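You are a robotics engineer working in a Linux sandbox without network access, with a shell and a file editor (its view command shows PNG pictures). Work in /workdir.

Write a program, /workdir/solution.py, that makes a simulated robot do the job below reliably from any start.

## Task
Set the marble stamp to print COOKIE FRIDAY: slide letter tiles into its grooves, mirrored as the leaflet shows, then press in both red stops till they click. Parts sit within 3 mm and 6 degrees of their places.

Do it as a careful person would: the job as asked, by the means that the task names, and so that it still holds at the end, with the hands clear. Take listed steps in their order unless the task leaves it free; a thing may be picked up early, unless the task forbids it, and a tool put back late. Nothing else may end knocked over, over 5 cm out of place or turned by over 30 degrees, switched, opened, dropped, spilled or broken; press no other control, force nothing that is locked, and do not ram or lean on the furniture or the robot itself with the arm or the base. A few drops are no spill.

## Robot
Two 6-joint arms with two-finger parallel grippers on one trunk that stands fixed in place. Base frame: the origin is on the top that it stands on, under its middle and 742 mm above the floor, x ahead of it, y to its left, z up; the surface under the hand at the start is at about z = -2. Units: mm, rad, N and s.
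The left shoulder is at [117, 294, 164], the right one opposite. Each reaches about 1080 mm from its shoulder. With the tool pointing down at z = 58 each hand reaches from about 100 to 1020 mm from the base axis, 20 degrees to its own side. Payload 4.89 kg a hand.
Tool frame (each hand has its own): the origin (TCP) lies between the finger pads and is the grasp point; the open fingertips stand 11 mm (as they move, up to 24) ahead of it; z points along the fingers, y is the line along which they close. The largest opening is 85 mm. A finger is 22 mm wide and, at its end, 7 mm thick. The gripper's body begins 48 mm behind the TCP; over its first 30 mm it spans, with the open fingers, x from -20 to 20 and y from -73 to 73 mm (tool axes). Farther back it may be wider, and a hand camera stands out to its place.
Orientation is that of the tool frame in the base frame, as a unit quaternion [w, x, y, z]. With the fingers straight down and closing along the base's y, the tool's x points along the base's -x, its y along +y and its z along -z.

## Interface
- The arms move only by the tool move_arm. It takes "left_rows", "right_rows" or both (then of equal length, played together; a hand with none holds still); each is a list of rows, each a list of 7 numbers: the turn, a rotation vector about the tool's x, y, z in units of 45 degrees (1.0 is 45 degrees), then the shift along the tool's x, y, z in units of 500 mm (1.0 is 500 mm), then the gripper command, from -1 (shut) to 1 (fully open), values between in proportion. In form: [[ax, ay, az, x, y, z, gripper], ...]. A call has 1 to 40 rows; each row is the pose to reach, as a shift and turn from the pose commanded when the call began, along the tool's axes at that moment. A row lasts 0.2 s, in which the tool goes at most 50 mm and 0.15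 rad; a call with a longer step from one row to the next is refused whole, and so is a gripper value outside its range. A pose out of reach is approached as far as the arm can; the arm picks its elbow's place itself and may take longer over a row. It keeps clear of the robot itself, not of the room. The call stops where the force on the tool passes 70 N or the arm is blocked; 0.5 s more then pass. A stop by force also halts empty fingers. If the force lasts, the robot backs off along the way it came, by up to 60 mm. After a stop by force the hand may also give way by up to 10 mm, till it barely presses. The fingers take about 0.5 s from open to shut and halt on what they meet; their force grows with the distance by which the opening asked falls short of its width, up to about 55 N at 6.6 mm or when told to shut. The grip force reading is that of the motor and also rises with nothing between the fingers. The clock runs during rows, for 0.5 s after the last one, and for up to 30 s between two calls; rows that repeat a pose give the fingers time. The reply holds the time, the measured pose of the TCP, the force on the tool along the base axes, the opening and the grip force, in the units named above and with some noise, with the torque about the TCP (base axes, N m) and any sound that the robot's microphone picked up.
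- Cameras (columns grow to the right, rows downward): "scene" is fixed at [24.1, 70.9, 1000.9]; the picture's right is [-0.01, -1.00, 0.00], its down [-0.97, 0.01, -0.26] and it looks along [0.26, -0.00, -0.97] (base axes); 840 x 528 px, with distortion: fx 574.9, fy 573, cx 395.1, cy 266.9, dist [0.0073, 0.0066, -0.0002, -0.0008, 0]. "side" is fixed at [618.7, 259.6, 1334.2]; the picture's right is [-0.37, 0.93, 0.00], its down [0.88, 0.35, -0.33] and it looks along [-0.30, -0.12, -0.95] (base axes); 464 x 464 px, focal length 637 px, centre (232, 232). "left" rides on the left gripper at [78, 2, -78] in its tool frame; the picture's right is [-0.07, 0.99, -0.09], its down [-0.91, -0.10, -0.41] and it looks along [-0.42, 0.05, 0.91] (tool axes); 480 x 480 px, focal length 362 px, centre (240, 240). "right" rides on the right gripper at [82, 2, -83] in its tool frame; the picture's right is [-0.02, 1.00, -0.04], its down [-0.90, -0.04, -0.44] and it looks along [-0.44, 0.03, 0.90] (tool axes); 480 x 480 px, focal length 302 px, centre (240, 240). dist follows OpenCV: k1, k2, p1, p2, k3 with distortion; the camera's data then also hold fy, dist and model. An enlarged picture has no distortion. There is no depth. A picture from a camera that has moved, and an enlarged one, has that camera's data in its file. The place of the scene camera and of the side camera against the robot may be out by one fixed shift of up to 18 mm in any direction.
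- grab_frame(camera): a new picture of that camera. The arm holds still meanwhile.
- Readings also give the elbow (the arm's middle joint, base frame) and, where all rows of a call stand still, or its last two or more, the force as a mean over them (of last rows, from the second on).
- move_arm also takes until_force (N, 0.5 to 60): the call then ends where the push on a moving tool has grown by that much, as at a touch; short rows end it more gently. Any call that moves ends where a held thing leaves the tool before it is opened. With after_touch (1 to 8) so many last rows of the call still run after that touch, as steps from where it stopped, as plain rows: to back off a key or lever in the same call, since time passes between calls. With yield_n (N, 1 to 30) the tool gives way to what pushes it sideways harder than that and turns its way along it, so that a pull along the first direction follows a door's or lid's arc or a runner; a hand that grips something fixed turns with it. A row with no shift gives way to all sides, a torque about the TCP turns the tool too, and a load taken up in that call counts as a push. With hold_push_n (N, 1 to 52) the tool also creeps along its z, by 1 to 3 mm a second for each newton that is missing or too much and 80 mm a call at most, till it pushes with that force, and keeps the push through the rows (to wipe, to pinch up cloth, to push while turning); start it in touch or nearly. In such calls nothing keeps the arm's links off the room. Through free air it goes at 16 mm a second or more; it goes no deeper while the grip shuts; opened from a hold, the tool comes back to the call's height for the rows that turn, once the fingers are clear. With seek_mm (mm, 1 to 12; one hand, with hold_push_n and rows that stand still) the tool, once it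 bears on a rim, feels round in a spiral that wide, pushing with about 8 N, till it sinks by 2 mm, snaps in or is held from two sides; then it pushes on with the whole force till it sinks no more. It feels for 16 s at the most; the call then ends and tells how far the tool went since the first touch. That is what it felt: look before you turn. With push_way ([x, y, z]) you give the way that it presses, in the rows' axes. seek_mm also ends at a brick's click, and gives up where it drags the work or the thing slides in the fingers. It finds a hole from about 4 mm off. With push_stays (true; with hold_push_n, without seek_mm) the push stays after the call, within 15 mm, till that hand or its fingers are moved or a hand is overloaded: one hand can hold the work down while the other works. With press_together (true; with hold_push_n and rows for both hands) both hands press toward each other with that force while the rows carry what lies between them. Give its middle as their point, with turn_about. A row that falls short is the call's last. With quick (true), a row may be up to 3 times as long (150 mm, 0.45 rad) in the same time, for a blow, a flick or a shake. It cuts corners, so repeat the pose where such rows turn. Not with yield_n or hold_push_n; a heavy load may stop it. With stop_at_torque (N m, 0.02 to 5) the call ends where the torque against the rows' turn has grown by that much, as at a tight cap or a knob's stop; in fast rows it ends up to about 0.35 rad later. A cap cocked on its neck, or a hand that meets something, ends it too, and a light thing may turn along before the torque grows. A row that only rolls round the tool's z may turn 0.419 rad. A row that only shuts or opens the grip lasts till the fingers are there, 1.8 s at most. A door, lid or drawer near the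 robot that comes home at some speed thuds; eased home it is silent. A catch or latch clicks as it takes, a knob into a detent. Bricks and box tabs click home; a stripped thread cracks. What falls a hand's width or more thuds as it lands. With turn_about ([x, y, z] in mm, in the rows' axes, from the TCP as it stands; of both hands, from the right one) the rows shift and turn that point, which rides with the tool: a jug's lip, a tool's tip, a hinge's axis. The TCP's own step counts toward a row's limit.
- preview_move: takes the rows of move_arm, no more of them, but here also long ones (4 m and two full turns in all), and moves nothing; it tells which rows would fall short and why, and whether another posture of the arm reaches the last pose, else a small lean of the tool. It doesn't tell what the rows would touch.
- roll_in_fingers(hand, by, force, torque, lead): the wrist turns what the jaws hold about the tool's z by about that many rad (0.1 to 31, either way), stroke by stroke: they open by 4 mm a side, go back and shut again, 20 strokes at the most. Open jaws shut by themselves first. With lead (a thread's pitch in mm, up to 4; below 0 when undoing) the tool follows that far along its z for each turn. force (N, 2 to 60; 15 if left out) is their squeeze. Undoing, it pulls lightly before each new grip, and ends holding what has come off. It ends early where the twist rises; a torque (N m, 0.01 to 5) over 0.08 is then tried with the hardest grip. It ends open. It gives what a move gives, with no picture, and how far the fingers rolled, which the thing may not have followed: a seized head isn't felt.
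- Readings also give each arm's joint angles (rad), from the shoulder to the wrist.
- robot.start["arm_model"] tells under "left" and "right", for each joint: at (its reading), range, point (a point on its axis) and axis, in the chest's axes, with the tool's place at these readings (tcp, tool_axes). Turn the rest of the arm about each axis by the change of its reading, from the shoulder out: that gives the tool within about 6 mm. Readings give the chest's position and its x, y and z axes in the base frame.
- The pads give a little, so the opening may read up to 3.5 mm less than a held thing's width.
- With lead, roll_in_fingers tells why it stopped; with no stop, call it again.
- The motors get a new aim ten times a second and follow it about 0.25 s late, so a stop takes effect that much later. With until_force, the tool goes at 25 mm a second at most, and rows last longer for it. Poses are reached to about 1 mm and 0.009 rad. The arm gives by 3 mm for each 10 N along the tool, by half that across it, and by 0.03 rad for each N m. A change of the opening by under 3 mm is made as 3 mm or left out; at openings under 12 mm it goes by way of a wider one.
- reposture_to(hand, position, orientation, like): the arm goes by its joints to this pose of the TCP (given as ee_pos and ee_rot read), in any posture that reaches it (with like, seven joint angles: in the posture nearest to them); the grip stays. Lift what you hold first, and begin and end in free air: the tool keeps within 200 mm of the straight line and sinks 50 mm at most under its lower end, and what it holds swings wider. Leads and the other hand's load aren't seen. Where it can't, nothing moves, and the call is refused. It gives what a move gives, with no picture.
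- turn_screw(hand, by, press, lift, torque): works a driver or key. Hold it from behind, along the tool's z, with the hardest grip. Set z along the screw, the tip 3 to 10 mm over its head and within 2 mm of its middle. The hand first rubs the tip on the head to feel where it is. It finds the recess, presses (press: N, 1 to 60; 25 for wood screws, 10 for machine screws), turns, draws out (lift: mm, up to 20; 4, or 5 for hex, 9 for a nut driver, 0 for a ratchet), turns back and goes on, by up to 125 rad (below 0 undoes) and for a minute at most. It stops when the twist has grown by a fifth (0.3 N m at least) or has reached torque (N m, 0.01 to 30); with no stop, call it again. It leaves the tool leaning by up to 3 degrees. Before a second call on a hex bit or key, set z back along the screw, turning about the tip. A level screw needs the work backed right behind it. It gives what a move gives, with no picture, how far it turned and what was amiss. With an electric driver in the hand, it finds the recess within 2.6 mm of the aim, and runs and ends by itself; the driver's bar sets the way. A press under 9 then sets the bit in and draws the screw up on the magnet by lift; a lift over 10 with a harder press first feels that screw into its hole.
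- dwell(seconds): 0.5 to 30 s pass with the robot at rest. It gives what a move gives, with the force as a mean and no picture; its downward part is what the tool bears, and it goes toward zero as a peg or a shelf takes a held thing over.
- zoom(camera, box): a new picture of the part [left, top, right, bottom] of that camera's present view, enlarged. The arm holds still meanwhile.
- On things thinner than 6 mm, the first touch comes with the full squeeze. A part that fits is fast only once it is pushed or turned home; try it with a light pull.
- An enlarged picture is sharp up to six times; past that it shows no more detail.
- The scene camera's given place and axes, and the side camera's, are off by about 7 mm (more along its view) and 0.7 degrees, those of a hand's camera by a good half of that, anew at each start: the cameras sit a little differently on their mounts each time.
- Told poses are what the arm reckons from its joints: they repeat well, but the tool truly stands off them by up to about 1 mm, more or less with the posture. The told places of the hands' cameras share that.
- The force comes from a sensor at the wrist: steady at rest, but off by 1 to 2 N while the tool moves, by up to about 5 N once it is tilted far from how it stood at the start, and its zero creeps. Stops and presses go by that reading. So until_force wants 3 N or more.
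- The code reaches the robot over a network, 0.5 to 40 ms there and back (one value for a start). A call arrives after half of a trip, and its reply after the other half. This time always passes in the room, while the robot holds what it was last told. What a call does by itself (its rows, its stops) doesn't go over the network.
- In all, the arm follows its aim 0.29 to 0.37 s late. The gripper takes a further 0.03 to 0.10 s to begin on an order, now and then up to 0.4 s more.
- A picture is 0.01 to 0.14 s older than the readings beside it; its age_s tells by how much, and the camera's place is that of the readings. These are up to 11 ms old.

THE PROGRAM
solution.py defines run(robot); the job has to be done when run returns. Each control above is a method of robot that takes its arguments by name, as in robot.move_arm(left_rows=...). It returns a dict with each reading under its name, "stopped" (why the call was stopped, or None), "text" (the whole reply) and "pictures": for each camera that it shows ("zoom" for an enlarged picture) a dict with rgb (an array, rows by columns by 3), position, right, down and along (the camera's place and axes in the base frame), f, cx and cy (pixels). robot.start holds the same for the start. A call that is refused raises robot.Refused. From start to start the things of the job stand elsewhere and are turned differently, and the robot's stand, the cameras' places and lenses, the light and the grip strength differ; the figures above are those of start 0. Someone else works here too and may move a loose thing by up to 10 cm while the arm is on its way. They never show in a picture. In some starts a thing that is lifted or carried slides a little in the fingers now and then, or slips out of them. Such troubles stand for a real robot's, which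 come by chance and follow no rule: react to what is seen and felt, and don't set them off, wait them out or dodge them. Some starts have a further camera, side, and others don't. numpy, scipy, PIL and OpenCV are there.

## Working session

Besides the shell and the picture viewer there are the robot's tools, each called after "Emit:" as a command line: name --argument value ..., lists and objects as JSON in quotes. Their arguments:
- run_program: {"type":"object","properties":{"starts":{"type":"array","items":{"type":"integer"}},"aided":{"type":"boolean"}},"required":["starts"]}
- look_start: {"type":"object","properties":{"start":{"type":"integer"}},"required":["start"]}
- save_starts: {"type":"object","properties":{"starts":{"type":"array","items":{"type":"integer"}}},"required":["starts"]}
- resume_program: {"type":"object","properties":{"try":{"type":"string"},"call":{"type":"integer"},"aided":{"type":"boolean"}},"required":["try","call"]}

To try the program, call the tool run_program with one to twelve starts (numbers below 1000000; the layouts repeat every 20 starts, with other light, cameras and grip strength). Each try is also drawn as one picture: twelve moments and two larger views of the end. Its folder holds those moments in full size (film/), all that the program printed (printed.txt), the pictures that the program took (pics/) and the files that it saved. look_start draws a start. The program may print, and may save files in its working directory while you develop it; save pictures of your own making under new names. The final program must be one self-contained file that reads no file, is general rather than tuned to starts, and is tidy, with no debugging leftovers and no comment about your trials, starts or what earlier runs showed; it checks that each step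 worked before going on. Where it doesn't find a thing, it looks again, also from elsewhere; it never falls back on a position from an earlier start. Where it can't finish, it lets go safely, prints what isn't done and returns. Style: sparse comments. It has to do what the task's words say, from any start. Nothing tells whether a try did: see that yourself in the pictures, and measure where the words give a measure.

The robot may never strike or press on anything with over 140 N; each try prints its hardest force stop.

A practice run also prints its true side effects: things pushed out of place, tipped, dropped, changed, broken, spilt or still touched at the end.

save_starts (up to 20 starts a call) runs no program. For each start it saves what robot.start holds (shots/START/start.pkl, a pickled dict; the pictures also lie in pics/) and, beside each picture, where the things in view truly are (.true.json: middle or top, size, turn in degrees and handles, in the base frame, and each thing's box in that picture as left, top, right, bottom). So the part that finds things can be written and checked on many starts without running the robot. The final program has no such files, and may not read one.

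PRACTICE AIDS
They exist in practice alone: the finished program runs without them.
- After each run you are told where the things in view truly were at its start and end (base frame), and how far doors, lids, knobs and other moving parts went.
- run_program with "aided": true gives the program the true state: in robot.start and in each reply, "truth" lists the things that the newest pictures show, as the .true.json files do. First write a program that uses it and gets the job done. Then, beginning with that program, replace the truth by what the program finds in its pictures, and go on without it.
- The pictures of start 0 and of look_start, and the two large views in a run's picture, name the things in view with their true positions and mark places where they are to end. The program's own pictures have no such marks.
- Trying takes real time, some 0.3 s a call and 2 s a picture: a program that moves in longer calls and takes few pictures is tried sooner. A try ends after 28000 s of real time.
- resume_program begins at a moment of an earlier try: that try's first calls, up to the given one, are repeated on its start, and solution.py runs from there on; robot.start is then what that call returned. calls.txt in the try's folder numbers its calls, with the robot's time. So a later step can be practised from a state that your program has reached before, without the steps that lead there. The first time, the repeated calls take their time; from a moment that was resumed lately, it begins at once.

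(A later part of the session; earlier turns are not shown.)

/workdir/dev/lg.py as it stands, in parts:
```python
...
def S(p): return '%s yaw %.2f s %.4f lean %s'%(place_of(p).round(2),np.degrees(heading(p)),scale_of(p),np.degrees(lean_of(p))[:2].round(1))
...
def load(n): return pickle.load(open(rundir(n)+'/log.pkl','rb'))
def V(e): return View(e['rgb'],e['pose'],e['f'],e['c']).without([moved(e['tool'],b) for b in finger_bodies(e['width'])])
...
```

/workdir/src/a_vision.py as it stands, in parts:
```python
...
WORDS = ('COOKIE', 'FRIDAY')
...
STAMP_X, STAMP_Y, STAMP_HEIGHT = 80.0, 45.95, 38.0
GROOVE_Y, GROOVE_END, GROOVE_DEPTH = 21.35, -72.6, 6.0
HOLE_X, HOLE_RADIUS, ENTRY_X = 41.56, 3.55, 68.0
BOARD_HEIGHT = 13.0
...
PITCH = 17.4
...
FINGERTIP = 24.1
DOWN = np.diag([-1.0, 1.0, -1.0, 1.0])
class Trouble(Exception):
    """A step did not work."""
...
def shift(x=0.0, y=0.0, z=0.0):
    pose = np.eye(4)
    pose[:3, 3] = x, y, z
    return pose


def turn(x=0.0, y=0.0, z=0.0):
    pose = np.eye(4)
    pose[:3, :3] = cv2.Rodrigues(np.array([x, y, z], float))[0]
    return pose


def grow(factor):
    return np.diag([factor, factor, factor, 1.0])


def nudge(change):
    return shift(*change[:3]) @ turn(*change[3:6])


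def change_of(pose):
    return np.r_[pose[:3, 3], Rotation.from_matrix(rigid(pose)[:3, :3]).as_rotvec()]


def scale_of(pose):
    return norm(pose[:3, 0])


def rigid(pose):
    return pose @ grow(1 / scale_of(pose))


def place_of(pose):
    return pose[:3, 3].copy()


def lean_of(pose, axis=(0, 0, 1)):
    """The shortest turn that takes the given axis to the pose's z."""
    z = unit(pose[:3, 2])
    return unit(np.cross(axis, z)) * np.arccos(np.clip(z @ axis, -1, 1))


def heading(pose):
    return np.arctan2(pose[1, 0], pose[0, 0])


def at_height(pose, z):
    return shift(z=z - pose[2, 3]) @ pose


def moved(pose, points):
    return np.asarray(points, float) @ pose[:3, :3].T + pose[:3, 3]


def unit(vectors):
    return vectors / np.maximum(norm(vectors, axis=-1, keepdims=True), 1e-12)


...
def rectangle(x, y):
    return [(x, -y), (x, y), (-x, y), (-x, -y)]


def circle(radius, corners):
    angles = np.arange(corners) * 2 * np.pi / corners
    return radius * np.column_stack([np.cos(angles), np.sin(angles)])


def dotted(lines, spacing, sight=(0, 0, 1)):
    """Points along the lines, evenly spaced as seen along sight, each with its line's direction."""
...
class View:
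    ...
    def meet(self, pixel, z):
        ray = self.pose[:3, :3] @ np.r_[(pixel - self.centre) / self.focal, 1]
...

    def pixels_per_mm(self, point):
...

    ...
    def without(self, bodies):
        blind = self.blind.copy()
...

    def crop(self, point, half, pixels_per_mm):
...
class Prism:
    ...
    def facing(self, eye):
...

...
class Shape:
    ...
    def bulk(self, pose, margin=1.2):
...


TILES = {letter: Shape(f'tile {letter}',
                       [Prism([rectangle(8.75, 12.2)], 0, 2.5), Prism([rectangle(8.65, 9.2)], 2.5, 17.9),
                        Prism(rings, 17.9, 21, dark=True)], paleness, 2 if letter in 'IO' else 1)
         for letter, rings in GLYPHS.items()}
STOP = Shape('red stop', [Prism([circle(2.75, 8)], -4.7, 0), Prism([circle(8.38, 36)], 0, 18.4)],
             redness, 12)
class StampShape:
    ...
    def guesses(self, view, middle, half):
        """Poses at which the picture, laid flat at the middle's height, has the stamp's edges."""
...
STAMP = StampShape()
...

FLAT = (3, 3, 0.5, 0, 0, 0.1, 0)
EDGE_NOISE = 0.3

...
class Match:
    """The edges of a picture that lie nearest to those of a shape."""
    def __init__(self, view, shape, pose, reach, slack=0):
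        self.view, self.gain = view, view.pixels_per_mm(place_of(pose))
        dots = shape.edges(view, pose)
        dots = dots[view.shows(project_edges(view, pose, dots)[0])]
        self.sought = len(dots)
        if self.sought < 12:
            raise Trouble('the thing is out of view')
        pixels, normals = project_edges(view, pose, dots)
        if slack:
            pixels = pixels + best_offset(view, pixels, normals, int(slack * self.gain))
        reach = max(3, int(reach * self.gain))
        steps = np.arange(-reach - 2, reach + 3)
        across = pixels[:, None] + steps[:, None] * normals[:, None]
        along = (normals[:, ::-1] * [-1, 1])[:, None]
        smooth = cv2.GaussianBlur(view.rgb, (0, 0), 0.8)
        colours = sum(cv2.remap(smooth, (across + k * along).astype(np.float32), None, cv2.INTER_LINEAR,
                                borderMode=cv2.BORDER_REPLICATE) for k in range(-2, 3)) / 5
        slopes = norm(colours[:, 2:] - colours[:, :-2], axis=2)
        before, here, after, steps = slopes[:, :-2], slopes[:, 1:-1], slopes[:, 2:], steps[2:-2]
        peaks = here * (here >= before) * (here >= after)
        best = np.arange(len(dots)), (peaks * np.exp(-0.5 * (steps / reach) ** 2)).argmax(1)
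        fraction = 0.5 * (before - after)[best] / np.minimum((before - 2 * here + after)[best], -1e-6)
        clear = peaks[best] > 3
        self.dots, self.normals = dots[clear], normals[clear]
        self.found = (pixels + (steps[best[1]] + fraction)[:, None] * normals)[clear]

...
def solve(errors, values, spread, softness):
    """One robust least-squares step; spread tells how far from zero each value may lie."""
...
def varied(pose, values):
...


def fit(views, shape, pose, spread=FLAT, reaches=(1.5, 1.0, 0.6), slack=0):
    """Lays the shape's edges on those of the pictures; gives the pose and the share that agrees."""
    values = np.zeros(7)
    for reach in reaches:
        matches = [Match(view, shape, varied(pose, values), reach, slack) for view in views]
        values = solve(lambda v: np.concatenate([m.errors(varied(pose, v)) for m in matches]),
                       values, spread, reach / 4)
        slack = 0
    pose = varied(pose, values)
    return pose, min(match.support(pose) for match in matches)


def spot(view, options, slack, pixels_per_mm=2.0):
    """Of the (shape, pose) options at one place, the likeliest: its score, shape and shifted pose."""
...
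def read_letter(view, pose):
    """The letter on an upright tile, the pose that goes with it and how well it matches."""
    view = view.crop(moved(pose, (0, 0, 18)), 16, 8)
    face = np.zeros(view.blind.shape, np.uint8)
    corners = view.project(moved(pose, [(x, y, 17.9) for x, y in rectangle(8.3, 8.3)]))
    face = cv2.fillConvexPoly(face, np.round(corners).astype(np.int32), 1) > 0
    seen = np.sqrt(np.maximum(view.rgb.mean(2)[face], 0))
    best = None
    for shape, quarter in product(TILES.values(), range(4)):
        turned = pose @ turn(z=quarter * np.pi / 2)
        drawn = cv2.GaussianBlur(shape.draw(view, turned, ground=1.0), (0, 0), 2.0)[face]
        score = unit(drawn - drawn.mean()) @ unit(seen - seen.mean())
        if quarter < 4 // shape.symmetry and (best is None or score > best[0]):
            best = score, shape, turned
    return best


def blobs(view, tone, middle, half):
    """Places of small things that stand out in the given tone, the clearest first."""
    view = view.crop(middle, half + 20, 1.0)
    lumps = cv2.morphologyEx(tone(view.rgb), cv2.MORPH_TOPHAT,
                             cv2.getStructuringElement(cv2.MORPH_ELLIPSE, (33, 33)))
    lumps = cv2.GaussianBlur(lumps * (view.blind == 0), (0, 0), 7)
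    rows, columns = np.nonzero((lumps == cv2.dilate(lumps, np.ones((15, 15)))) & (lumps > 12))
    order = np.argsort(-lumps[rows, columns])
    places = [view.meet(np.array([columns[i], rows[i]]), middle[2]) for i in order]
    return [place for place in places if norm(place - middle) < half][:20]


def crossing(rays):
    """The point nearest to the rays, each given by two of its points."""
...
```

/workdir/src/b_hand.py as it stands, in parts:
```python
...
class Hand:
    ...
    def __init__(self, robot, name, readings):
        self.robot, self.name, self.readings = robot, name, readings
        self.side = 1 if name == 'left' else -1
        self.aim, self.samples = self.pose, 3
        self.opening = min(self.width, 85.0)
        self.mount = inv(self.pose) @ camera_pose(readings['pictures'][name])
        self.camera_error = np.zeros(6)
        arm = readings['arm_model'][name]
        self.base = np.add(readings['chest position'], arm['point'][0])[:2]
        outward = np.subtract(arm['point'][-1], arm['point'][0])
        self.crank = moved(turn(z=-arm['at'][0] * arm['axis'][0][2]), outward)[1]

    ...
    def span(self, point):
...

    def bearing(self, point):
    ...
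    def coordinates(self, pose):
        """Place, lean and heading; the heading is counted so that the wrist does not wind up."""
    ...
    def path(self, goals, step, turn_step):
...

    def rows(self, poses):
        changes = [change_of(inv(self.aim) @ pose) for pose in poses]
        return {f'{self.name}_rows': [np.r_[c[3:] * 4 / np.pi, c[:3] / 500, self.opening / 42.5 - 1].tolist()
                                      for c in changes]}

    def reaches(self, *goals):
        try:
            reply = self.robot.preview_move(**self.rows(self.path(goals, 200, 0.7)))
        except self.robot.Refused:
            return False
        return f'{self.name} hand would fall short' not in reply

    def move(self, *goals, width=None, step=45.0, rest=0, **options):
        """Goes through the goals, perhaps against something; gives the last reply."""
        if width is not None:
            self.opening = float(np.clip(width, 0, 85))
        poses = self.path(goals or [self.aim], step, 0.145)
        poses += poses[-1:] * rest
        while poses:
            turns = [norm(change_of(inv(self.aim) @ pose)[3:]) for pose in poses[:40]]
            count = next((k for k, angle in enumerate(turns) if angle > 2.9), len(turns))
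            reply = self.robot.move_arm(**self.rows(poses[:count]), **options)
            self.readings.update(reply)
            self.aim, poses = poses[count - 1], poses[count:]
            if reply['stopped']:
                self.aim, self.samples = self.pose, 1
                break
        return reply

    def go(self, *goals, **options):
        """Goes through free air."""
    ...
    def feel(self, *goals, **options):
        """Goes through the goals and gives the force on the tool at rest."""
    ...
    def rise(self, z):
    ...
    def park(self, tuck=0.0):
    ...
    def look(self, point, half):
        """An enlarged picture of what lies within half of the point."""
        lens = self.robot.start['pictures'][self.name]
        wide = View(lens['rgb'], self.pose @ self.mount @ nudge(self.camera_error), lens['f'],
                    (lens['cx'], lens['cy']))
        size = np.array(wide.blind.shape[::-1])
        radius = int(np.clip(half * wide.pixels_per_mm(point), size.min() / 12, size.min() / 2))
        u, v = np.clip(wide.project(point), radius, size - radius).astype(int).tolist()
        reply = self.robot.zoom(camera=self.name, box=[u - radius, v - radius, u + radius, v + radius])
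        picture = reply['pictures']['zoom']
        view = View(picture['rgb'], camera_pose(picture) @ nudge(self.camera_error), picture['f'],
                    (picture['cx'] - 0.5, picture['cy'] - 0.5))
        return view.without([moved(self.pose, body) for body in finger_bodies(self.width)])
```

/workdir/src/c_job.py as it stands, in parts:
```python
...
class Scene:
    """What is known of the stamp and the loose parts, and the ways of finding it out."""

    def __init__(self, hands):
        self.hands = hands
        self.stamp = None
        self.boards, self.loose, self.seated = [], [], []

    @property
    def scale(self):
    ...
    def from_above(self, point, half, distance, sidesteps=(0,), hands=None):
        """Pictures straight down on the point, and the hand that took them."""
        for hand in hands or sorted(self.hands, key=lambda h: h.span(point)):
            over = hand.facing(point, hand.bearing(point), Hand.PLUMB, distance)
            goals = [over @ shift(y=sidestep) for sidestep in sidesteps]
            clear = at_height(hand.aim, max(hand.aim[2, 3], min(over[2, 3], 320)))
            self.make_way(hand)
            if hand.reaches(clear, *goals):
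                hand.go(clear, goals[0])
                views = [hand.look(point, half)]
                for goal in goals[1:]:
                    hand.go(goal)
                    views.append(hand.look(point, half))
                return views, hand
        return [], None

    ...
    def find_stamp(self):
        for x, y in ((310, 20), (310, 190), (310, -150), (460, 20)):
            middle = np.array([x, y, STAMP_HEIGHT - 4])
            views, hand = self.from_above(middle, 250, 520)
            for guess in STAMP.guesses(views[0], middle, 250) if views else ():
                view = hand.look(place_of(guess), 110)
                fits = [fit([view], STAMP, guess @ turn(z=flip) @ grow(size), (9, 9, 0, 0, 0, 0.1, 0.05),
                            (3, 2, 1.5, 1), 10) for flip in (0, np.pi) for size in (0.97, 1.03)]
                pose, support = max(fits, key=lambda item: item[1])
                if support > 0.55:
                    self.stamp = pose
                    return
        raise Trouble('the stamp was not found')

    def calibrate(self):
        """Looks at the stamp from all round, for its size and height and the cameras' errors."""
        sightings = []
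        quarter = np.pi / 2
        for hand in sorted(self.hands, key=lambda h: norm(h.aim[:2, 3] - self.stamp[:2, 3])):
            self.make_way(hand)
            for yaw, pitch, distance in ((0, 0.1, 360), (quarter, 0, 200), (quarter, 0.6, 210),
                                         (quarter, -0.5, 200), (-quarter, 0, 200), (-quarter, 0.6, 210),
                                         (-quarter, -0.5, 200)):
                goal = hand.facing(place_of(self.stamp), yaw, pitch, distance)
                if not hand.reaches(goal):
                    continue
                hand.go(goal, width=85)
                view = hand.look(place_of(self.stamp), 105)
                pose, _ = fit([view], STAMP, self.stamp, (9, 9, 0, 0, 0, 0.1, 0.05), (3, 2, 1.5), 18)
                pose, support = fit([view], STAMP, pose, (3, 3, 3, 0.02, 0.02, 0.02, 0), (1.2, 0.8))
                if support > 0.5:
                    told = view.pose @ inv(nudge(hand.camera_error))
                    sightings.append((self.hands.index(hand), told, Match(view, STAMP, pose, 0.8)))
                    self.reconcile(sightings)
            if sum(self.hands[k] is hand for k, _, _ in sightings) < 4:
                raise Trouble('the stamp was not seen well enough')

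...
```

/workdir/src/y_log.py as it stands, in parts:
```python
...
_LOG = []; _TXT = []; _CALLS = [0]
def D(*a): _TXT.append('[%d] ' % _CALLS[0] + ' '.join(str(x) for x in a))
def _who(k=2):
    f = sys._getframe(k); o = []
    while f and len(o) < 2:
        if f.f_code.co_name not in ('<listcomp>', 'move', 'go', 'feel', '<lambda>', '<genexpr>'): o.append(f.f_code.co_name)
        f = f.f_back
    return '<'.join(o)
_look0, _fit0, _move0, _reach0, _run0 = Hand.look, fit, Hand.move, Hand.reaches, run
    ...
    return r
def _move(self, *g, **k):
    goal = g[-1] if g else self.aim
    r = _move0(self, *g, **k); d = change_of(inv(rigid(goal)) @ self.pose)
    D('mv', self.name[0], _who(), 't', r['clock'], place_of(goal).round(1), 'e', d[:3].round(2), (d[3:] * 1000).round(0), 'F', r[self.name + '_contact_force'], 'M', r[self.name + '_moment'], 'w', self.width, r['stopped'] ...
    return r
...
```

View /workdir/v/a.png

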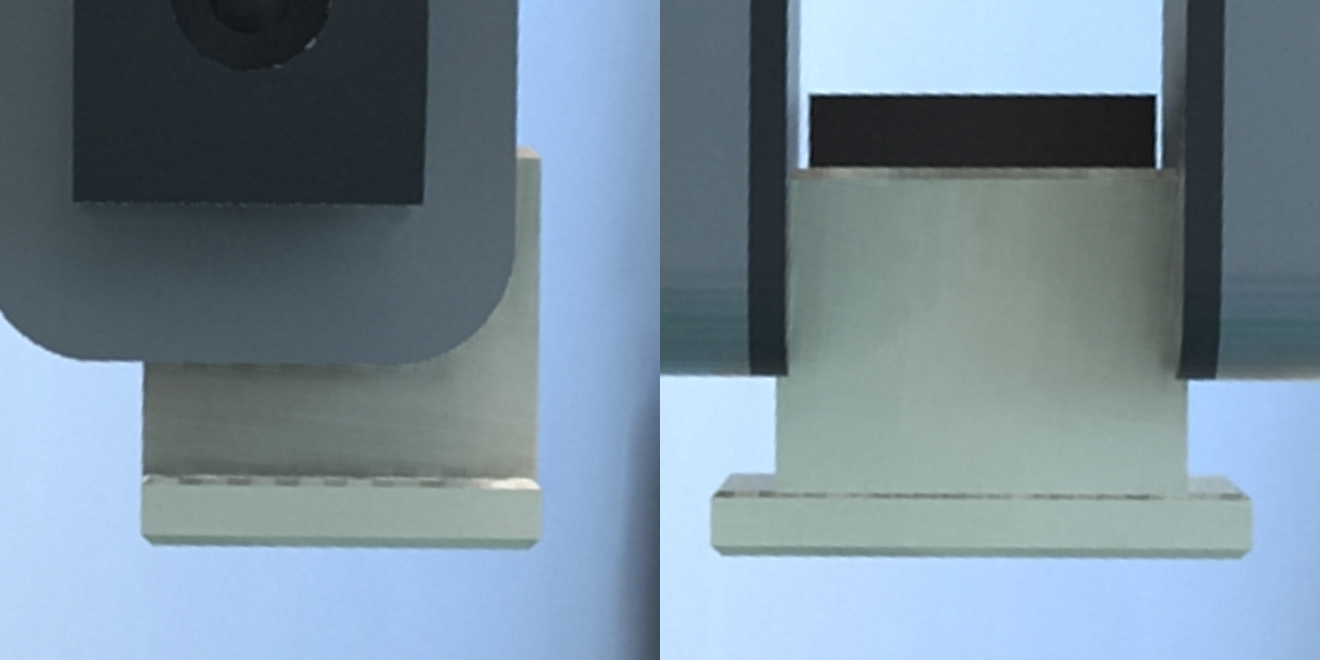

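```bash
cd /workdir && python3 - <<'E'
p='src/a_vision.py'; s=open(p).read()
s=s.replace("""[Prism([rectangle(8.75, 12.2)], 0, 2.5), Prism([rectangle(8.65, 9.2)], 2.5, 17.9),
                        Prism(rings, 17.9, 21, dark=True)]""","""[Prism([rectangle(8.7, 12.2)], 0.2, 2.6), Prism([rectangle(8.65, 9.25)], 2.6, 17.2),
                        Prism(rings, 17.2, 20.8, dark=True)]""")
s=s.replace("Prism([circle(8.38, 36)], 0, 18.4)","Prism([circle(8.4, 36)], 0, 18.4)")
s=s.replace("(x, y, 17.9) for x, y in rectangle(8.3, 8.3)","(x, y, 17.2) for x, y in rectangle(8.3, 8.3)")
s=s.replace("FLAT = (3, 3, 0.5, 0, 0, 0.1, 0)\n","")
s=s.replace('''def fit(views, shape, pose, spread=FLAT, reaches=(1.5, 1.0, 0.6), slack=0):
    """Lays the shape's edges on those of the pictures; gives the pose and the share that agrees."""
    values = np.zeros(7)
    for reach in reaches:
        matches = [Match(view, shape, varied(pose, values), reach, slack) for view in views]
        values = solve(lambda v: np.concatenate([m.errors(varied(pose, v)) for m in matches]),
                       values, spread, reach / 4)
        slack = 0
    pose = varied(pose, values)
    return pose, min(match.support(pose) for match in matches)
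''','''def fit(view, shape, pose, spread, reaches=(1.5, 1.0, 0.6), slack=0):
    """Lays the shape's edges on those of the picture; gives the pose and the share that agrees."""
    values = np.zeros(7)
    for reach in reaches:
        match = Match(view, shape, varied(pose, values), reach, slack)
        if len(match.dots) < 12:
            return pose, 0.0
        values = solve(lambda v: match.errors(varied(pose, v)), values, spread, reach / 4)
        slack = 0
    return varied(pose, values), match.support(varied(pose, values))
''')
s=s.replace("""        self.sought = len(dots)
        if self.sought < 12:
            raise Trouble('the thing is out of view')
""","""        self.dots, self.sought = dots, len(dots)
        if not self.sought:
            return
""")
s=s.replace('''def at_height(''','''def about(point, change):
    return shift(*point) @ change @ shift(*-point)


def at_height(''')
s=s.replace('''def blobs(''','''def examine(view, shape, pose, slack, height_spread=0.0):
    """Settles the rough pose of a resting part; gives a score, what it is and its pose."""
    middle = moved(pose, shape.middle)
    twists = np.radians([0] if shape is STOP and is_upright(pose) else [0, -5, 5, -10, 10])
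    score, _, pose = spot(view, [(shape, about(middle, turn(z=a)) @ pose) for a in twists], slack)
    close = view.crop(moved(pose, shape.middle), 22, np.clip(view.pixels_per_mm(middle), 4, 10))
    up = abs(unit(pose[2, :3]))
    spread = np.r_[np.where(up > 0.7, height_spread, 2), 0.1 * up, 0]
    pose, support = fit(close, shape, pose, spread, (1.2, 1.0, 0.6), 1.5)
    if shape is not STOP and is_upright(pose):
        score, shape, pose = read_letter(view, pose)
    return score * min(1.0, 0.5 + support), shape, pose


def blobs(''')
s=s.replace('''def heading(''','''def is_upright(pose):
    return norm(lean_of(pose)) < 0.15 and pose[2, 2] > 0


def heading(''')
open(p,'w').write(s)

p='src/b_hand.py'; s=open(p).read()
s=s.replace("""        self.opening = min(self.width, 85.0)
""","""        self.opening, self.still = min(self.width, 85.0), True
""")
s=s.replace("""        poses += poses[-1:] * rest
""","""        poses += poses[-1:] * rest
        self.still = rest >= 2
""")
s=s.replace("""        lens = self.robot.start['pictures'][self.name]
""","""        if not self.still:
            self.readings.update(self.robot.dwell(seconds=0.5))
            self.still = True
        lens = self.robot.start['pictures'][self.name]
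""")
open(p,'w').write(s)

p='src/y_log.py'; s=open(p).read()
i=s.index("def fit("); j=s.index("def _move")
s=s[:i]+'''def fit(v, shape, pose, *a, **k):
    r = _fit0(v, shape, pose, *a, **k)
    i = next(i for i in range(len(_LOG) - 1, -1, -1) if _LOG[i]['pose'] is v.pose)
    _LOG[i]['fits'].append(dict(name=getattr(shape, 'name', 'stamp'), start=pose, pose=r[0], support=r[1], args=(a, k), blind=np.packbits(v.blind), who=_who()))
    d = change_of(inv(rigid(pose)) @ rigid(r[0]))
    D('fit', i, _who(), getattr(shape, 'name', 'stamp'), 'sup %.2f' % r[1], 'd', d[:3].round(2), np.degrees(d[3:]).round(1), '->', place_of(r[0]).round(1), '%.1f' % np.degrees(heading(r[0])))
    return r
_exam0 = examine
def examine(*a, **k):
    r = _exam0(*a, **k); D('exam', _who(), r[1].name, '%.2f' % r[0], S(r[2])); return r
np.set_printoptions(suppress=True, linewidth=200)
'''+s[j:]
s=s.replace("'<listcomp>', 'move',","'<listcomp>', 'examine', 'move',")
open(p,'w').write(s)
E
rm src/z_collect.py; mv src/c_job.py dev/old_c_job.py
cat > src/c_scene.py <<'E'

# ---------------------------------------------------------------- the scene

@dataclass(eq=False)
class Part:
    shape: Shape
    pose: np.ndarray

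    @property
    def middle(self):
        return moved(self.pose, self.shape.middle)


class Scene:
    """What is known of the stamp and the loose parts, and the ways of finding it out."""

    def __init__(self, hands):
        self.hands = hands
        self.stamp, self.measured = None, False
        self.boards, self.loose, self.seated, self.leads = [], [], [], []

    @property
    def scale(self):
        return scale_of(self.stamp)

    @property
    def table(self):
        return moved(self.stamp, (0, 0, -STAMP_HEIGHT))[2]

    def make_way(self, hand, tuck=0.0):
        for other in self.hands:
            if other is not hand:
                other.park(tuck)

    def from_above(self, point, half, distance, sidesteps=(0,), hands=None):
        """Pictures straight down on the point, and the hand that took them."""
        for hand in hands or sorted(self.hands, key=lambda h: h.span(point)):
            over = hand.facing(point, hand.bearing(point), Hand.PLUMB, distance)
            goals = [over @ shift(y=sidestep) for sidestep in sidesteps]
            clear = at_height(hand.aim, max(hand.aim[2, 3], min(over[2, 3], 320)))
            self.make_way(hand)
            if hand.reaches(clear, *goals):
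                hand.go(clear, goals[0], rest=2)
                views = [hand.look(point, half)]
                for goal in goals[1:]:
                    hand.go(goal, rest=2)
                    views.append(hand.look(point, half))
                return views, hand
        return [], None

    def fit_stamp(self, view, pose, spread, reaches, slack, parts=()):
        covers = [slot.shape.bulk(pose @ slot.pose) for slot in self.seated]
        covers += [part.shape.bulk(part.pose) for part in parts]
        return fit(view.without(covers), STAMP, pose, spread, reaches, slack)

    def find_stamp(self, hands=None):
        places = [(x, y, STAMP_HEIGHT - 4) for x, y in ((310, 20), (310, 190), (310, -150), (460, 20))]
        if self.measured:
            places = [place_of(self.stamp)] + [(x, y, self.stamp[2, 3]) for x, y, _ in places]
        spread = (9, 9, 0, 0, 0, 0.1, 0 if self.measured else 0.05)
        for middle in np.array(places):
            views, hand = self.from_above(middle, 250, 520, hands=hands)
            for guess in STAMP.guesses(views[0], middle, 250) if views else ():
                view = hand.look(place_of(guess), 110)
                sizes = [self.scale / scale_of(guess)] if self.measured else [0.97, 1.03]
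                fits = [self.fit_stamp(view, guess @ turn(z=flip) @ grow(size), spread, (3, 2, 1.5, 1), 10)
                        for flip in (0, np.pi) for size in sizes]
                pose, support = max(fits, key=lambda item: item[1])
                if support > 0.55:
                    self.stamp = pose
                    return
        raise Trouble('the stamp was not found')

    def track_stamp(self, view, parts=()):
        pose, support = self.fit_stamp(view, self.stamp, (3, 3, 0, 0, 0, 0.02, 0), (1.5, 1, 0.7), 8, parts)
        if support > 0.45:
            self.stamp = pose
        return support > 0.45

    def calibrate(self):
        """Looks at the stamp from two sides and touches it, for its size and the cameras' errors."""
        sightings = []
        for hand in sorted(self.hands, key=lambda h: norm(h.aim[:2, 3] - self.stamp[:2, 3])):
            self.make_way(hand)
            azimuth = hand.azimuth(rigid(self.stamp) @ DOWN)
            one, other = np.clip(np.array([-1, 1]) * hand.side * np.pi / 2, azimuth - 2.8, azimuth + 2.8)
            for yaw, distance, sidestep in ((one, 340, 80), (one, 340, -80), (one, 190, 0),
                                            (other, 340, 0), (other, 190, 0)):
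                goal = hand.facing(place_of(self.stamp), yaw, 0, distance) @ shift(y=sidestep)
                if not hand.reaches(goal):
                    continue
                hand.go(goal, width=85, rest=2)
                view = hand.look(place_of(self.stamp), 105)
                pose, _ = fit(view, STAMP, self.stamp, (9, 9, 0, 0, 0, 0.1, 0.05), (3, 2, 1.5), 18)
                pose, support = fit(view, STAMP, pose, (3, 3, 3, 0.02, 0.02, 0.02, 0), (1.2, 0.8))
                if support > 0.5:
                    told = view.pose @ inv(nudge(hand.camera_error))
                    sightings.append((self.hands.index(hand), told, Match(view, STAMP, pose, 0.8)))
                    self.reconcile(sightings)
            if sum(self.hands[k] is hand for k, _, _ in sightings) < 4:
                raise Trouble('the stamp was not seen well enough')
            if not self.measured:
                self.touch_stamp(hand)
                self.reconcile(sightings)

    def touch_stamp(self, hand):
        over = shift(*(moved(self.stamp, (20, 0, 0)) + (0, 0, FINGERTIP + 22) - place_of(hand.aim))) @ hand.aim
        hand.go(over, width=0, rest=2)
        if not hand.move(shift(z=-40) @ over, step=2, until_force=4)['stopped']:
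            raise Trouble('the stamp was not felt')
        hand.feel(shift(z=-1) @ hand.aim)
        self.stamp, self.measured = at_height(self.stamp, hand.pose[2, 3] - FINGERTIP), True
        hand.go(shift(z=60) @ over)

    def reconcile(self, sightings):
        start = self.stamp

        def errors(values):
            cameras, wobbles = values[7:19].reshape(2, 6), values[19:].reshape(-1, 6)
            return np.concatenate([
                match.errors(match.view.pose @ inv(told @ nudge(cameras[k] + wobble)) @ varied(start, values))
                for (k, told, match), wobble in zip(sightings, wobbles)])

        spread = np.r_[20, 20, 0 if self.measured else 6, 0, 0, 0.2, 0.1,
                       np.tile(np.repeat([4, 0.007], 3), 2),
                       np.tile(np.repeat([0.3, 0.001], 3), len(sightings))]
        values = np.zeros(len(spread))
        values[7:19] = np.concatenate([hand.camera_error for hand in self.hands])
        for softness in (10, 1, 0.3, 0.2):
            values = solve(errors, values, spread, softness)
        self.stamp = varied(start, values)
        for hand, error in zip(self.hands, values[7:19].reshape(2, 6)):
            hand.camera_error = error
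        D('recon', S(self.stamp), (values[7:19].reshape(2, 6) * [1, 1, 1, 1e3, 1e3, 1e3]).round(1).tolist(), (values[19:].reshape(-1, 6).std(0) * [1, 1, 1, 1e3, 1e3, 1e3]).round(2))

    def find_boards(self):
        for side in (-1, 1):
            middle = np.array([self.stamp[0, 3] - 40, self.stamp[1, 3] + 250 * side, self.table + BOARD_HEIGHT])
            for view in self.from_above(middle, 270, 520)[0]:
                rgb = cv2.GaussianBlur(view.rgb, (0, 0), 2)
                brown = ((rgb[..., 0] > 1.12 * rgb[..., 1:].max(2) + 3) & (view.blind == 0)).astype(np.uint8)
                brown = cv2.morphologyEx(brown, cv2.MORPH_CLOSE, np.ones((15, 15)))
                for outline in cv2.findContours(brown, cv2.RETR_EXTERNAL, cv2.CHAIN_APPROX_SIMPLE)[0]:
                    centre, sides, _ = cv2.minAreaRect(outline)
                    sides = np.array(sides) / view.pixels_per_mm(middle)
                    board = view.meet(np.array(centre), middle[2])
                    if 100 < sides.min() and sides.max() < 280 and all(norm(board - b) > 100 for b in self.boards):
                        self.boards.append(board)
                        self.survey(board, 120)

    def survey(self, middle, half):
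        middle = np.array([*middle[:2], self.table + BOARD_HEIGHT + 10])
        views, _ = self.from_above(middle, half + 15, 420, (-55, 55))
        if views:
            self.note(views, middle, half)

    def note(self, views, middle, half):
        self.loose = [part for part in self.loose if norm((part.middle - middle)[:2]) > half - 10]
        for shapes in (list(TILES.values()), [STOP]):
            for place in blobs(views[0], shapes[0].tone, middle, half):
                part = self.identify(views, shapes, place)
                if part:
                    self.loose = [p for p in self.loose if norm(p.middle - part.middle) > 12] + [part]

    def identify(self, views, shapes, place):
        options = [(shape, shift(*place) @ turn(z=yaw) @ grow(self.scale) @ shift(*-shape.middle))
                   for shape in shapes for yaw in np.radians(np.arange(0, 360 / shape.symmetry, 15))]
        score, shape, pose = spot(views[0], options, 7, 1.5)
        if score < 0.55:
            return None
        scores, shapes, poses = zip(*[examine(view, shape, pose, 10) for view in views])
        best = np.argmax(scores)
        middles = [moved(pose, shape.middle) for pose in poses]
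        middle = crossing([(view.eye, middle) for view, middle in zip(views, middles)])
        if min(scores) < 0.5 or max(scores) < 0.7:
            return None
        return Part(shapes[best], shift(*(middle - middles[best])) @ poses[best])

    def levelled(self, part):
        """The part's pose, set down on the surface that it most nearly rests on."""
        levels = self.table + np.array([0, BOARD_HEIGHT])
        level = levels[abs(levels - part.pose[2, 3]).argmin()]
        return at_height(part.pose, level) if abs(level - part.pose[2, 3]) < 6 else part.pose

    def confirm(self, hand, part):
        """Looks closely at a part under the hand and corrects its pose."""
        score, shape, pose = examine(hand.look(part.middle, 26), part.shape, self.levelled(part), 7, 0.7)
        if score < 0.6:
            self.lose(part)
            raise Trouble(f'the {part.shape.name} is no longer there')
        expected, part.shape, part.pose = part.shape, shape, pose
        if shape is not expected:
            raise Trouble(f'that is not a {expected.name}')

    def lose(self, part, *places):
        self.loose = [other for other in self.loose if other is not part]
        self.leads += [part.middle, *places]

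    def find(self, shape):
        places = self.leads[::-1] + self.boards
        self.leads = []
        while True:
            known = [part for part in self.loose if part.shape is shape]
            if known:
                return min(known, key=lambda part: norm(part.middle - place_of(self.stamp)))
            if not places:
                raise Trouble(f'no {shape.name} was found')
            self.survey(places.pop(0), 130)

E
cat > src/d_job.py <<'E'

# ---------------------------------------------------------------- the job

GRIP_HEIGHT = FINGERTIP + 8.5
GRIP_LAG = 4.0


def clearance(tool, opening, parts):
    """How near the open fingers come to any of the parts, seen from above."""
    least = np.inf
    for part in parts:
        ring = part.shape.body.points[1]
        dots = dotted(list(zip(ring, np.roll(ring, 1, 0))), 2)[:, :3]
        x, y, _ = abs(moved(inv(tool) @ part.pose, np.vstack([ring, dots]))).T
        for half, thickness in ((11, 7.5), (7.5, 15)):
            least = min(least, np.maximum(x - half, y - opening / 2 - thickness).min())
    return least


class Job:
    def __init__(self, robot):
        readings = dict(robot.start)
        self.hands = [Hand(robot, name, readings) for name in ('left', 'right')]
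        self.scene = Scene(self.hands)
        self.slots = [Part(TILES[letter], shift(GROOVE_END + (k + 0.5) * PITCH, y, -GROOVE_DEPTH))
                      for word, y in zip(WORDS, (GROOVE_Y, -GROOVE_Y)) for k, letter in enumerate(word[::-1])]
        self.slots += [Part(STOP, shift(HOLE_X, y, -GROOVE_DEPTH)) for y in (GROOVE_Y, -GROOVE_Y)]

    def work(self):
        for hand in self.hands:
            hand.rise(340)
        self.scene.find_stamp()
        self.scene.calibrate()
        self.scene.find_boards()
        D('parts', ''.join(sorted(p.shape.name[-1] for p in self.scene.loose)), [round(float(p.pose[2, 3] - self.scene.table), 1) for p in self.scene.loose])
        for slot in self.slots:
            self.fill(slot)
        for hand in self.hands:
            hand.park()

    def fill(self, slot):
        for _ in range(3):
            try:
                D('=== fill', slot.shape.name)
                part = self.scene.find(slot.shape)
                hand, grip = self.pick(part, slot)
                grip = self.carry(hand, part, grip, slot)
                (self.press_in if slot.shape is STOP else self.slide_in)(hand, part, grip, slot)
                self.scene.loose.remove(part)
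                self.scene.seated.append(slot)
                return
            except Trouble as trouble:
                if 'no longer' not in str(trouble):
                    raise
        raise Trouble(f'the {slot.shape.name} would not go in')

    def grip(self, lag, flip):
        """The tool's pose in the frame of the part that it holds."""
        return grow(1 / self.scene.scale) @ shift(lag, 0, GRIP_HEIGHT) @ turn(z=flip) @ DOWN

    def opening(self, shape):
        return shape.width * self.scene.scale + 6

    def holds(self, hand, shape):
        return abs(hand.width - shape.width * self.scene.scale) < 2.5

    def close(self, hand, shape):
        hand.move(width=shape.width * self.scene.scale - 7, rest=1)
        return self.holds(hand, shape)

    def lookout(self, slot, grip):
        """The tool's pose over the stamp from which the mouth of the groove is in view."""
        x = ENTRY_X if grip[0, 0] < 0 else HOLE_X + 5
        return self.scene.stamp @ shift(x, slot.pose[1, 3], 12) @ grip

    def route(self, start, slot, grip):
        """From a pick to the lookout, round the front of the stamp rather than over it."""
        stamp, end = self.scene.stamp, self.lookout(slot, grip)
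        z = (stamp @ shift(z=22) @ grip)[2, 3]
        if moved(inv(stamp), place_of(start))[0] < STAMP_X:
            first, second = moved(stamp, [(-70, -70, 0), (70, -70, 0)])
        else:
            second = moved(stamp, (STAMP_X + 15, slot.pose[1, 3], 0))
            first = (place_of(start) + second) / 2
        return [shift(*place[:2] - pose[:2, 3], z - pose[2, 3]) @ pose
                for place, pose in ((place_of(start), start), (first, start), (second, end),
                                    (place_of(end), end))] + [end]

    def choose_grip(self, part, slot):
        scene, shape = self.scene, part.shape
        neighbours = [other for other in scene.loose if other is not part and norm(other.middle - part.middle) < 70]
        open_ground = scene.boards + [place_of(scene.stamp)]
        near, far = sorted(self.hands, key=lambda hand: hand.span(part.middle))
        for hand, tuck in ((near, 0), (far, 0), (far, 0.6), (far, 1.0)):
            if hand.span(part.middle) < 225:
                continue
            options = []
            for k, flip, lag in product(range(shape.symmetry), (0, np.pi),
                                        [GRIP_LAG] if shape is STOP else [2, -2, 5, -5]):
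                twist, grip = turn(z=2 * np.pi * k / shape.symmetry), self.grip(lag, flip)
                tool, seated = scene.levelled(part) @ twist @ grip, scene.stamp @ slot.pose @ grip
                yaws = [hand.coordinates(pose)[5] for pose in (tool, seated)]
                if max(abs(yaws[0] - hand.azimuth(tool)), abs(yaws[1] - hand.azimuth(seated))) > 2.97:
                    continue
                overhang = min(norm((place_of(tool @ hand.mount) - place)[:2]) for place in open_ground)
                cost = (3 * max(0, 2 - clearance(tool, self.opening(shape), neighbours))
                        + max(0, overhang - 90) / 15 + 0.3 * abs(yaws[0] - yaws[1]) + 0.05 * abs(lag - 1)
                        + (5 * (flip == 0) if shape is STOP else 0.2 * (flip != 0)))
                options.append((cost, twist, grip, tool, seated))
            if tuck:
                hand.park()
            scene.make_way(hand, tuck)
            for cost, twist, grip, tool, seated in sorted(options, key=lambda option: option[0]):
                if hand.reaches(*self.approach(hand, tool), tool, *self.route(tool, slot, grip), seated):
                    D('grip', hand.name, tuck, 'cost %.1f' % cost, place_of(grip).round(1), grip[0, 0] > 0)
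                    return hand, twist, grip
        raise Trouble(f'the {shape.name} is out of reach')

    def approach(self, hand, tool):
        z = np.clip(hand.aim[2, 3], self.scene.table + 185, 320)
        return [at_height(hand.aim, max(z, hand.aim[2, 3])), at_height(tool, z), shift(z=28) @ tool]

    def pick(self, part, slot):
        hand, twist, grip = self.choose_grip(part, slot)
        hand.go(*self.approach(hand, self.scene.levelled(part) @ twist @ grip),
                width=self.opening(part.shape), rest=2)
        seen = part.pose
        self.scene.confirm(hand, part)
        part.pose = part.pose @ twist
        if part.shape.symmetry > 1:
            unit_turn = 2 * np.pi / part.shape.symmetry
            part.pose = part.pose @ turn(z=unit_turn * round((heading(seen @ twist) - heading(part.pose)) / unit_turn))
        tool = part.pose @ grip
        if hand.move(shift(z=20) @ tool, tool, step=5, until_force=6)['stopped'] or not self.close(hand, part.shape):
            self.scene.lose(part)
            raise Trouble(f'the {part.shape.name} was not gripped')
        return hand, grip

    def carry(self, hand, part, grip, slot):
        """Takes the part to the lookout; gives the grip as it is seen there."""
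        scene = self.scene
        hand.go(*self.route(hand.aim, slot, grip), step=25, rest=2)
        expected = hand.pose @ inv(grip)
        view = hand.look(moved(expected, part.shape.middle), 24)
        view = view.crop(moved(expected, part.shape.middle), 24, 10)
        spread = (0.5, 0.5, 0.3, 0.004, 0.004, 0 if part.shape is STOP else 0.01, 0)
        part.pose, support = fit(view, part.shape, expected, spread, slack=2.5)
        if support < 0.5 or not self.holds(hand, part.shape):
            raise Trouble(f'the {part.shape.name} has slipped')
        if not scene.track_stamp(hand.look(moved(scene.stamp, (45, 0, 0)), 62), [part]):
            raise Trouble('the stamp has moved')
        return inv(part.pose) @ hand.pose

    def slide_in(self, hand, part, grip, slot):
        scene, y = self.scene, slot.pose[1, 3]

        def at(x, z, aside=0.0):
            return scene.stamp @ shift(x, y + aside, z) @ grip

        for aside in (0, 0.5, -0.5, 0, 1, -1, 1.6, -1.6):
            free = hand.feel(at(ENTRY_X, 6, aside), at(ENTRY_X, 2, aside), step=10)
            if (hand.feel(at(ENTRY_X, -2.5, aside), step=2.5) - free)[2] < 3:
                break
        else:
            raise Trouble('the tile does not enter the groove')
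        hand.move(at(ENTRY_X, 0.3 - GROOVE_DEPTH))
        hand.move(width=self.opening(part.shape), rest=1)
        grip = self.grip(GRIP_LAG, 0 if grip[0, 0] < 0 else np.pi)
        hand.move(at(ENTRY_X, -GROOVE_DEPTH))
        if not self.close(hand, part.shape):
            raise Trouble('the tile was not gripped')
        floor = moved(inv(scene.stamp), place_of(hand.pose @ inv(grip)))[2] - 0.5
        before = scene.stamp
        hand.feel(at(ENTRY_X - 3, floor), at(ENTRY_X - 18, floor), step=4)
        part.pose = hand.pose @ inv(grip)
        if (not scene.track_stamp(hand.look(moved(scene.stamp, (35, 0, 0)), 70), [part])
                or norm(place_of(scene.stamp) - place_of(before)) > 3):
            raise Trouble('the tile sticks')
        hand.feel(at(slot.pose[0, 3] - 0.6, floor), step=9)
        hand.move(width=self.opening(part.shape), rest=1)
        hand.go(shift(z=60) @ hand.aim, rest=2)
        self.check(hand, part, slot)

    def check(self, hand, part, slot):
        scene = self.scene
        part.pose = scene.stamp @ slot.pose
        view = hand.look(moved(scene.stamp, (slot.pose[0, 3], 0, 0)), 75)
        if not scene.track_stamp(view, [part]):
            raise Trouble('the stamp has moved')
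        score, shape, part.pose = examine(view, slot.shape, scene.stamp @ slot.pose, 5)
        D('seat', shape.name, '%.2f' % score, change_of(inv(scene.stamp @ slot.pose) @ part.pose).round(2))

    def press_in(self, hand, part, grip, slot):
        scene = self.scene

        def at(z, along=0.0, aside=0.0):
            return scene.stamp @ slot.pose @ shift(along, aside, z) @ grip

        hand.go(at(14, 3))
        for along, aside in [(0, 0), *circle(1.2, 6), *circle(2.2, 8)]:
            free = hand.feel(at(7, along, aside), step=4)
            if (hand.feel(at(2, along, aside), step=2.5) - free)[2] < 3.5:
                break
        else:
            raise Trouble('the stop does not enter its hole')
        for depth in np.arange(1, 22, 2.0):
            reply = hand.move(at(-depth, along, aside), rest=1)
            if 'snap' in str(reply.get('heard')) or reply['stopped'] or reply[f'{hand.name}_contact_force'][2] - free[2] > 52:
                break
        hand.move(at(-0.5, along, aside))
        hand.move(width=self.opening(part.shape), rest=1)
        hand.go(shift(z=60) @ hand.aim, rest=2)
        self.check(hand, part, slot)


def run(robot):
    job = Job(robot)
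    try:
        job.work()
    except (Trouble, robot.Refused) as trouble:
        print('Not done:', trouble)
E
cat > build.sh <<'E'
#!/bin/bash
cd /workdir; cat src/[a-m]_*.py src/y_log.py > solution.py; python3 -c "import solution"
E
chmod +x build.sh; ./build.sh
cat > dev/t2.py <<'E'
import sys; sys.path.insert(0,'dev')
import lg; from lg import *
R=[]
e0=lg.examine
def ex(*a,**k): r=e0(*a,**k); R.append('%s%.0f'%(r[1].name[-1],100*r[0])); return r
lg.examine=ex
for n,z,s in ((3,33.3,1.021),(6,37.85,1.001),(7,36.95,1.0116),(8,34.2,1.049),(13,33.95,1.037),(16,31.35,.956)):
    L=load('10/%d'%n); sc=Scene([]); sc.stamp=shift(340.3,56.5,z)@turn(z=-1.657)@grow(s); R.clear()
    E=[e for e in L if 'survey' in e['who']]
    for a,b in zip(E[::2],E[1::2]): sc.note([V(a),V(b)],a['point'],120)
    print(n,''.join(sorted(p.shape.name[-1] for p in sc.loose)),' '.join(a+'/'+b for a,b in zip(R[::2],R[1::2])))
E
OMP_NUM_THREADS=1 python3 dev/t2.py
```

```text
3 ACDEFIIKLOORTUYpp I94/I93 L93/L93 Y96/Y96 U96/U97 C97/C95 K93/K90 O90/O90 R90/R82 p97/p98 T96/T96 I96/I94 F92/F87 O93/O90 D93/D91 A93/A90 E91/E85 p97/p95
6 ACDEFIIKLOORTUYpp L92/L91 I94/I95 F91/F90 Y95/Y94 O92/O89 U91/U91 R89/R88 O90/O88 L50/L34 p97/p97 I96/I91 T95/T91 C95/C89 D94/D91 A90/A88 E90/E85 K88/K81 p97/p97
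7 ACDEFIIKLOORTUYpp I97/I96 L95/L96 Y96/Y97 C96/C94 U95/U96 K93/K90 E94/E93 R92/R91 p98/p95 T94/T93 I95/I94 A95/A88 F90/F87 O94/O90 D95/D92 O90/O85 p98/p97
8 ACDEFIIKLOORTUYpp L96/L96 I98/I97 Y95/Y97 U93/U95 E92/E90 R93/R91 K93/K92 O94/O95 L50/L33 p97/p89 T92/T94 I95/I92 C94/C91 D90/D89 F93/F86 O93/O90 A90/A89 p98/p97
13 ACDEFIIKLOORTUYpp T96/T95 F91/F93 C95/C94 O93/O94 O93/O92 K94/K94 D91/D94 p98/p97 I96/I91 L95/L92 Y96/Y95 I95/I92 U94/U93 A92/A89 E90/E86 R87/R84 p98/p96
16 ACDEFIIKLOORTUYpp L95/L94 Y98/Y97 C96/C95 O94/O92 E91/E90 U95/U94 O94/O94 R91/R90 L42/L30 p97/p96 I94/I93 I94/I88 T94/T92 F86/F89 D89/D86 A90/A86 K88/K87 p98/p97
```

Emit:
run_program --starts '[0]' --aided true

```text
start 0: the program ran to its end; ended at 20 s after 18 calls; force stops 0; side effects: none; picture: runs/011_start0/film.png
truly, at the start (base frame, mm): letter e tile middle [330.0, 310.0, 21.0], turned -54.0 degrees; letter i tile middle [157.0, -238.0, 21.0], turned -11.0 degrees; letter k tile middle [276.0, 277.0, 21.0], turned -33.0 degrees; letter o tile middle [292.0, 324.0, 21.0], turned -6.0 degrees; letter o tile middle [223.0, 278.0, 21.0], turned 172.0 degrees; letter c tile middle [280.0, -274.0, 21.0], turned 71.0 degrees; letter y tile middle [308.0, -139.0, 21.0], turned -47.0 degrees; letter a tile middle [266.0, -146.0, 21.0], turned 105.0 degrees; letter d tile middle [366.0, 335.0, 21.0], turned 178.0 degrees; letter i tile middle [216.0, -272.0, 21.0], turned 104.0 degrees; letter r tile middle [291.0, 368.0, 21.0], turned -44.0 degrees; letter f tile middle [244.0, -216.0, 21.0], turned -131.0 degrees; red stop middle [241.0, 318.0, 18.0], turned -83.0 degrees; red stop middle [189.0, -195.0, 18.0], turned -103.0 degrees; cookie stamp leaflet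 middle [592.0, 115.0, 124.0], turned -108.0 degrees; tumbler middle [454.0, -179.0, 44.0], turned 32.0 degrees
truly, at the end (base frame, mm): letter e tile middle [330.0, 310.0, 21.0], turned -54.0 degrees; letter i tile middle [157.0, -238.0, 21.0], turned -11.0 degrees; letter k tile middle [276.0, 277.0, 21.0], turned -33.0 degrees; letter o tile middle [292.0, 324.0, 21.0], turned -6.0 degrees; letter o tile middle [223.0, 278.0, 21.0], turned 172.0 degrees; letter c tile middle [280.0, -274.0, 21.0], turned 71.0 degrees; letter y tile middle [308.0, -139.0, 21.0], turned -47.0 degrees; letter a tile middle [266.0, -146.0, 21.0], turned 105.0 degrees; letter d tile middle [366.0, 335.0, 21.0], turned 178.0 degrees; letter i tile middle [216.0, -272.0, 21.0], turned 104.0 degrees; letter r tile middle [291.0, 368.0, 21.0], turned -44.0 degrees; letter f tile middle [244.0, -216.0, 21.0], turned -131.0 degrees; red stop middle [241.0, 318.0, 18.0], turned -83.0 degrees; red stop middle [189.0, -195.0, 18.0], turned -103.0 degrees; marble cookie stamp middle [341.0, 56.0, 16.0], turned -95.0 degrees; letter u tile middle [197.0, -142.0, 21.0], turned -99.0 degrees
Not done: the stamp was not seen well enough
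[18] TROUBLE calibrate<work the stamp was not seen well enough
```

```bash
cd /workdir && tail -14 runs/011_start0/trace.txt | cut -c1-260
```

```text
[10] fit 2 calibrate<work stamp sup 0.84 d [-3.09  0.66  0.  ] [ 0.  0. -0.] -> [337.8  55.3  34. ] -95.1
[10] fit 2 calibrate<work stamp sup 0.83 d [-0.05 -0.06 -0.31] [-0.1 -0.5  0.1] -> [337.7  55.4  33.7] -95.0
[10] recon [338.23  57.22  33.87] yaw -95.01 s 0.9443 lean [0. 0.] [[-0.0, 0.2, 0.0, 5.9, 0.6, 0.8], [0.0, 0.0, 0.0, 0.0, 0.0, 0.0]] [0. 0. 0. 0. 0. 0.]
[12] mv l calibrate<work t 17.4 [256.4  55.5 287.8] e [ 0.77 -0.08  0.12] [-0.  3.  1.] F [-0.2, 0.0, 0.0] M [0.02, -0.04, 0.01] w 85.3  
[13] fit 3 calibrate<work stamp sup 0.96 d [ 0.31 -2.56  0.  ] [ 0.   0.  -0.2] -> [335.7  57.1  33.9] -95.2
[13] fit 3 calibrate<work stamp sup 0.96 d [-0.02 -0.06  0.41] [-0.6  0.1  0.1] -> [335.6  57.2  34.3] -95.2
[13] recon [338.78  55.73  30.94] yaw -95.03 s 0.9554 lean [0. 0.] [[0.1, 0.5, -1.4, 4.2, 5.7, 1.5], [0.0, 0.0, 0.0, 0.0, 0.0, 0.0]] [0.01 0.04 0.05 0.12 0.66 0.53]
[15] mv l calibrate<work t 19.4 [336.9  20.4 138.7] e [0.38 0.07 0.  ] [-0.  3.  3.] F [-0.6, 0.0, -0.3] M [-0.01, -0.08, -0.03] w 85.3  
[16] fit 4 calibrate<work stamp sup 0.80 d [0.62 0.04 0.  ] [0. 0. 0.] -> [338.8  55.1  30.9] -95.0
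[16] fit 4 calibrate<work stamp sup 0.78 d [ 0.1   0.02 -0.08] [ 0.1  0.1 -0. ] -> [338.8  55.   30.9] -95.0
[16] recon [338.56  54.59  28.95] yaw -95.05 s 0.9597 lean [0. 0.] [[-0.1, 0.5, -0.9, 3.0, 5.6, 1.8], [0.0, 0.0, 0.0, 0.0, 0.0, 0.0]] [0.11 0.12 0.14 0.29 0.11 0.4 ]
[17] short reaches<calibrate left hand would fall short: row 5 (row 5: joint 6 at its end (1 is at the shoulder); short by 6.0 mm and 1.03 rad; another posture of the arm reaches the last pose)
[18] short reaches<calibrate left hand would fall short: row 5 (row 5: joint 6 at its end (1 is at the shoulder); short by 5.0 mm and 1.082 rad; another posture of the arm reaches the last pose)
[18] TROUBLE calibrate<work the stamp was not seen well enough
```

```bash
cd /workdir && python3 - <<'E'
p='src/b_hand.py'; s=open(p).read()
i=s.index("    def rows("); j=s.index("    def reaches(")
s=s[:i]+'''    def rows(self, poses):
        rows, last = [], np.zeros(3)
        for pose in poses:
            offset, angle = np.split(change_of(inv(self.aim) @ pose), 2)
            last = min((angle + k * 2 * np.pi * unit(angle) for k in (0, -1)), key=lambda a: norm(a - last))
            rows.append(np.r_[last * 4 / np.pi, offset / 500, self.opening / 42.5 - 1].tolist())
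        return {f'{self.name}_rows': rows}

'''+s[j:]
open(p,'w').write(s)
E
./build.sh
```

```text
(no output)
```

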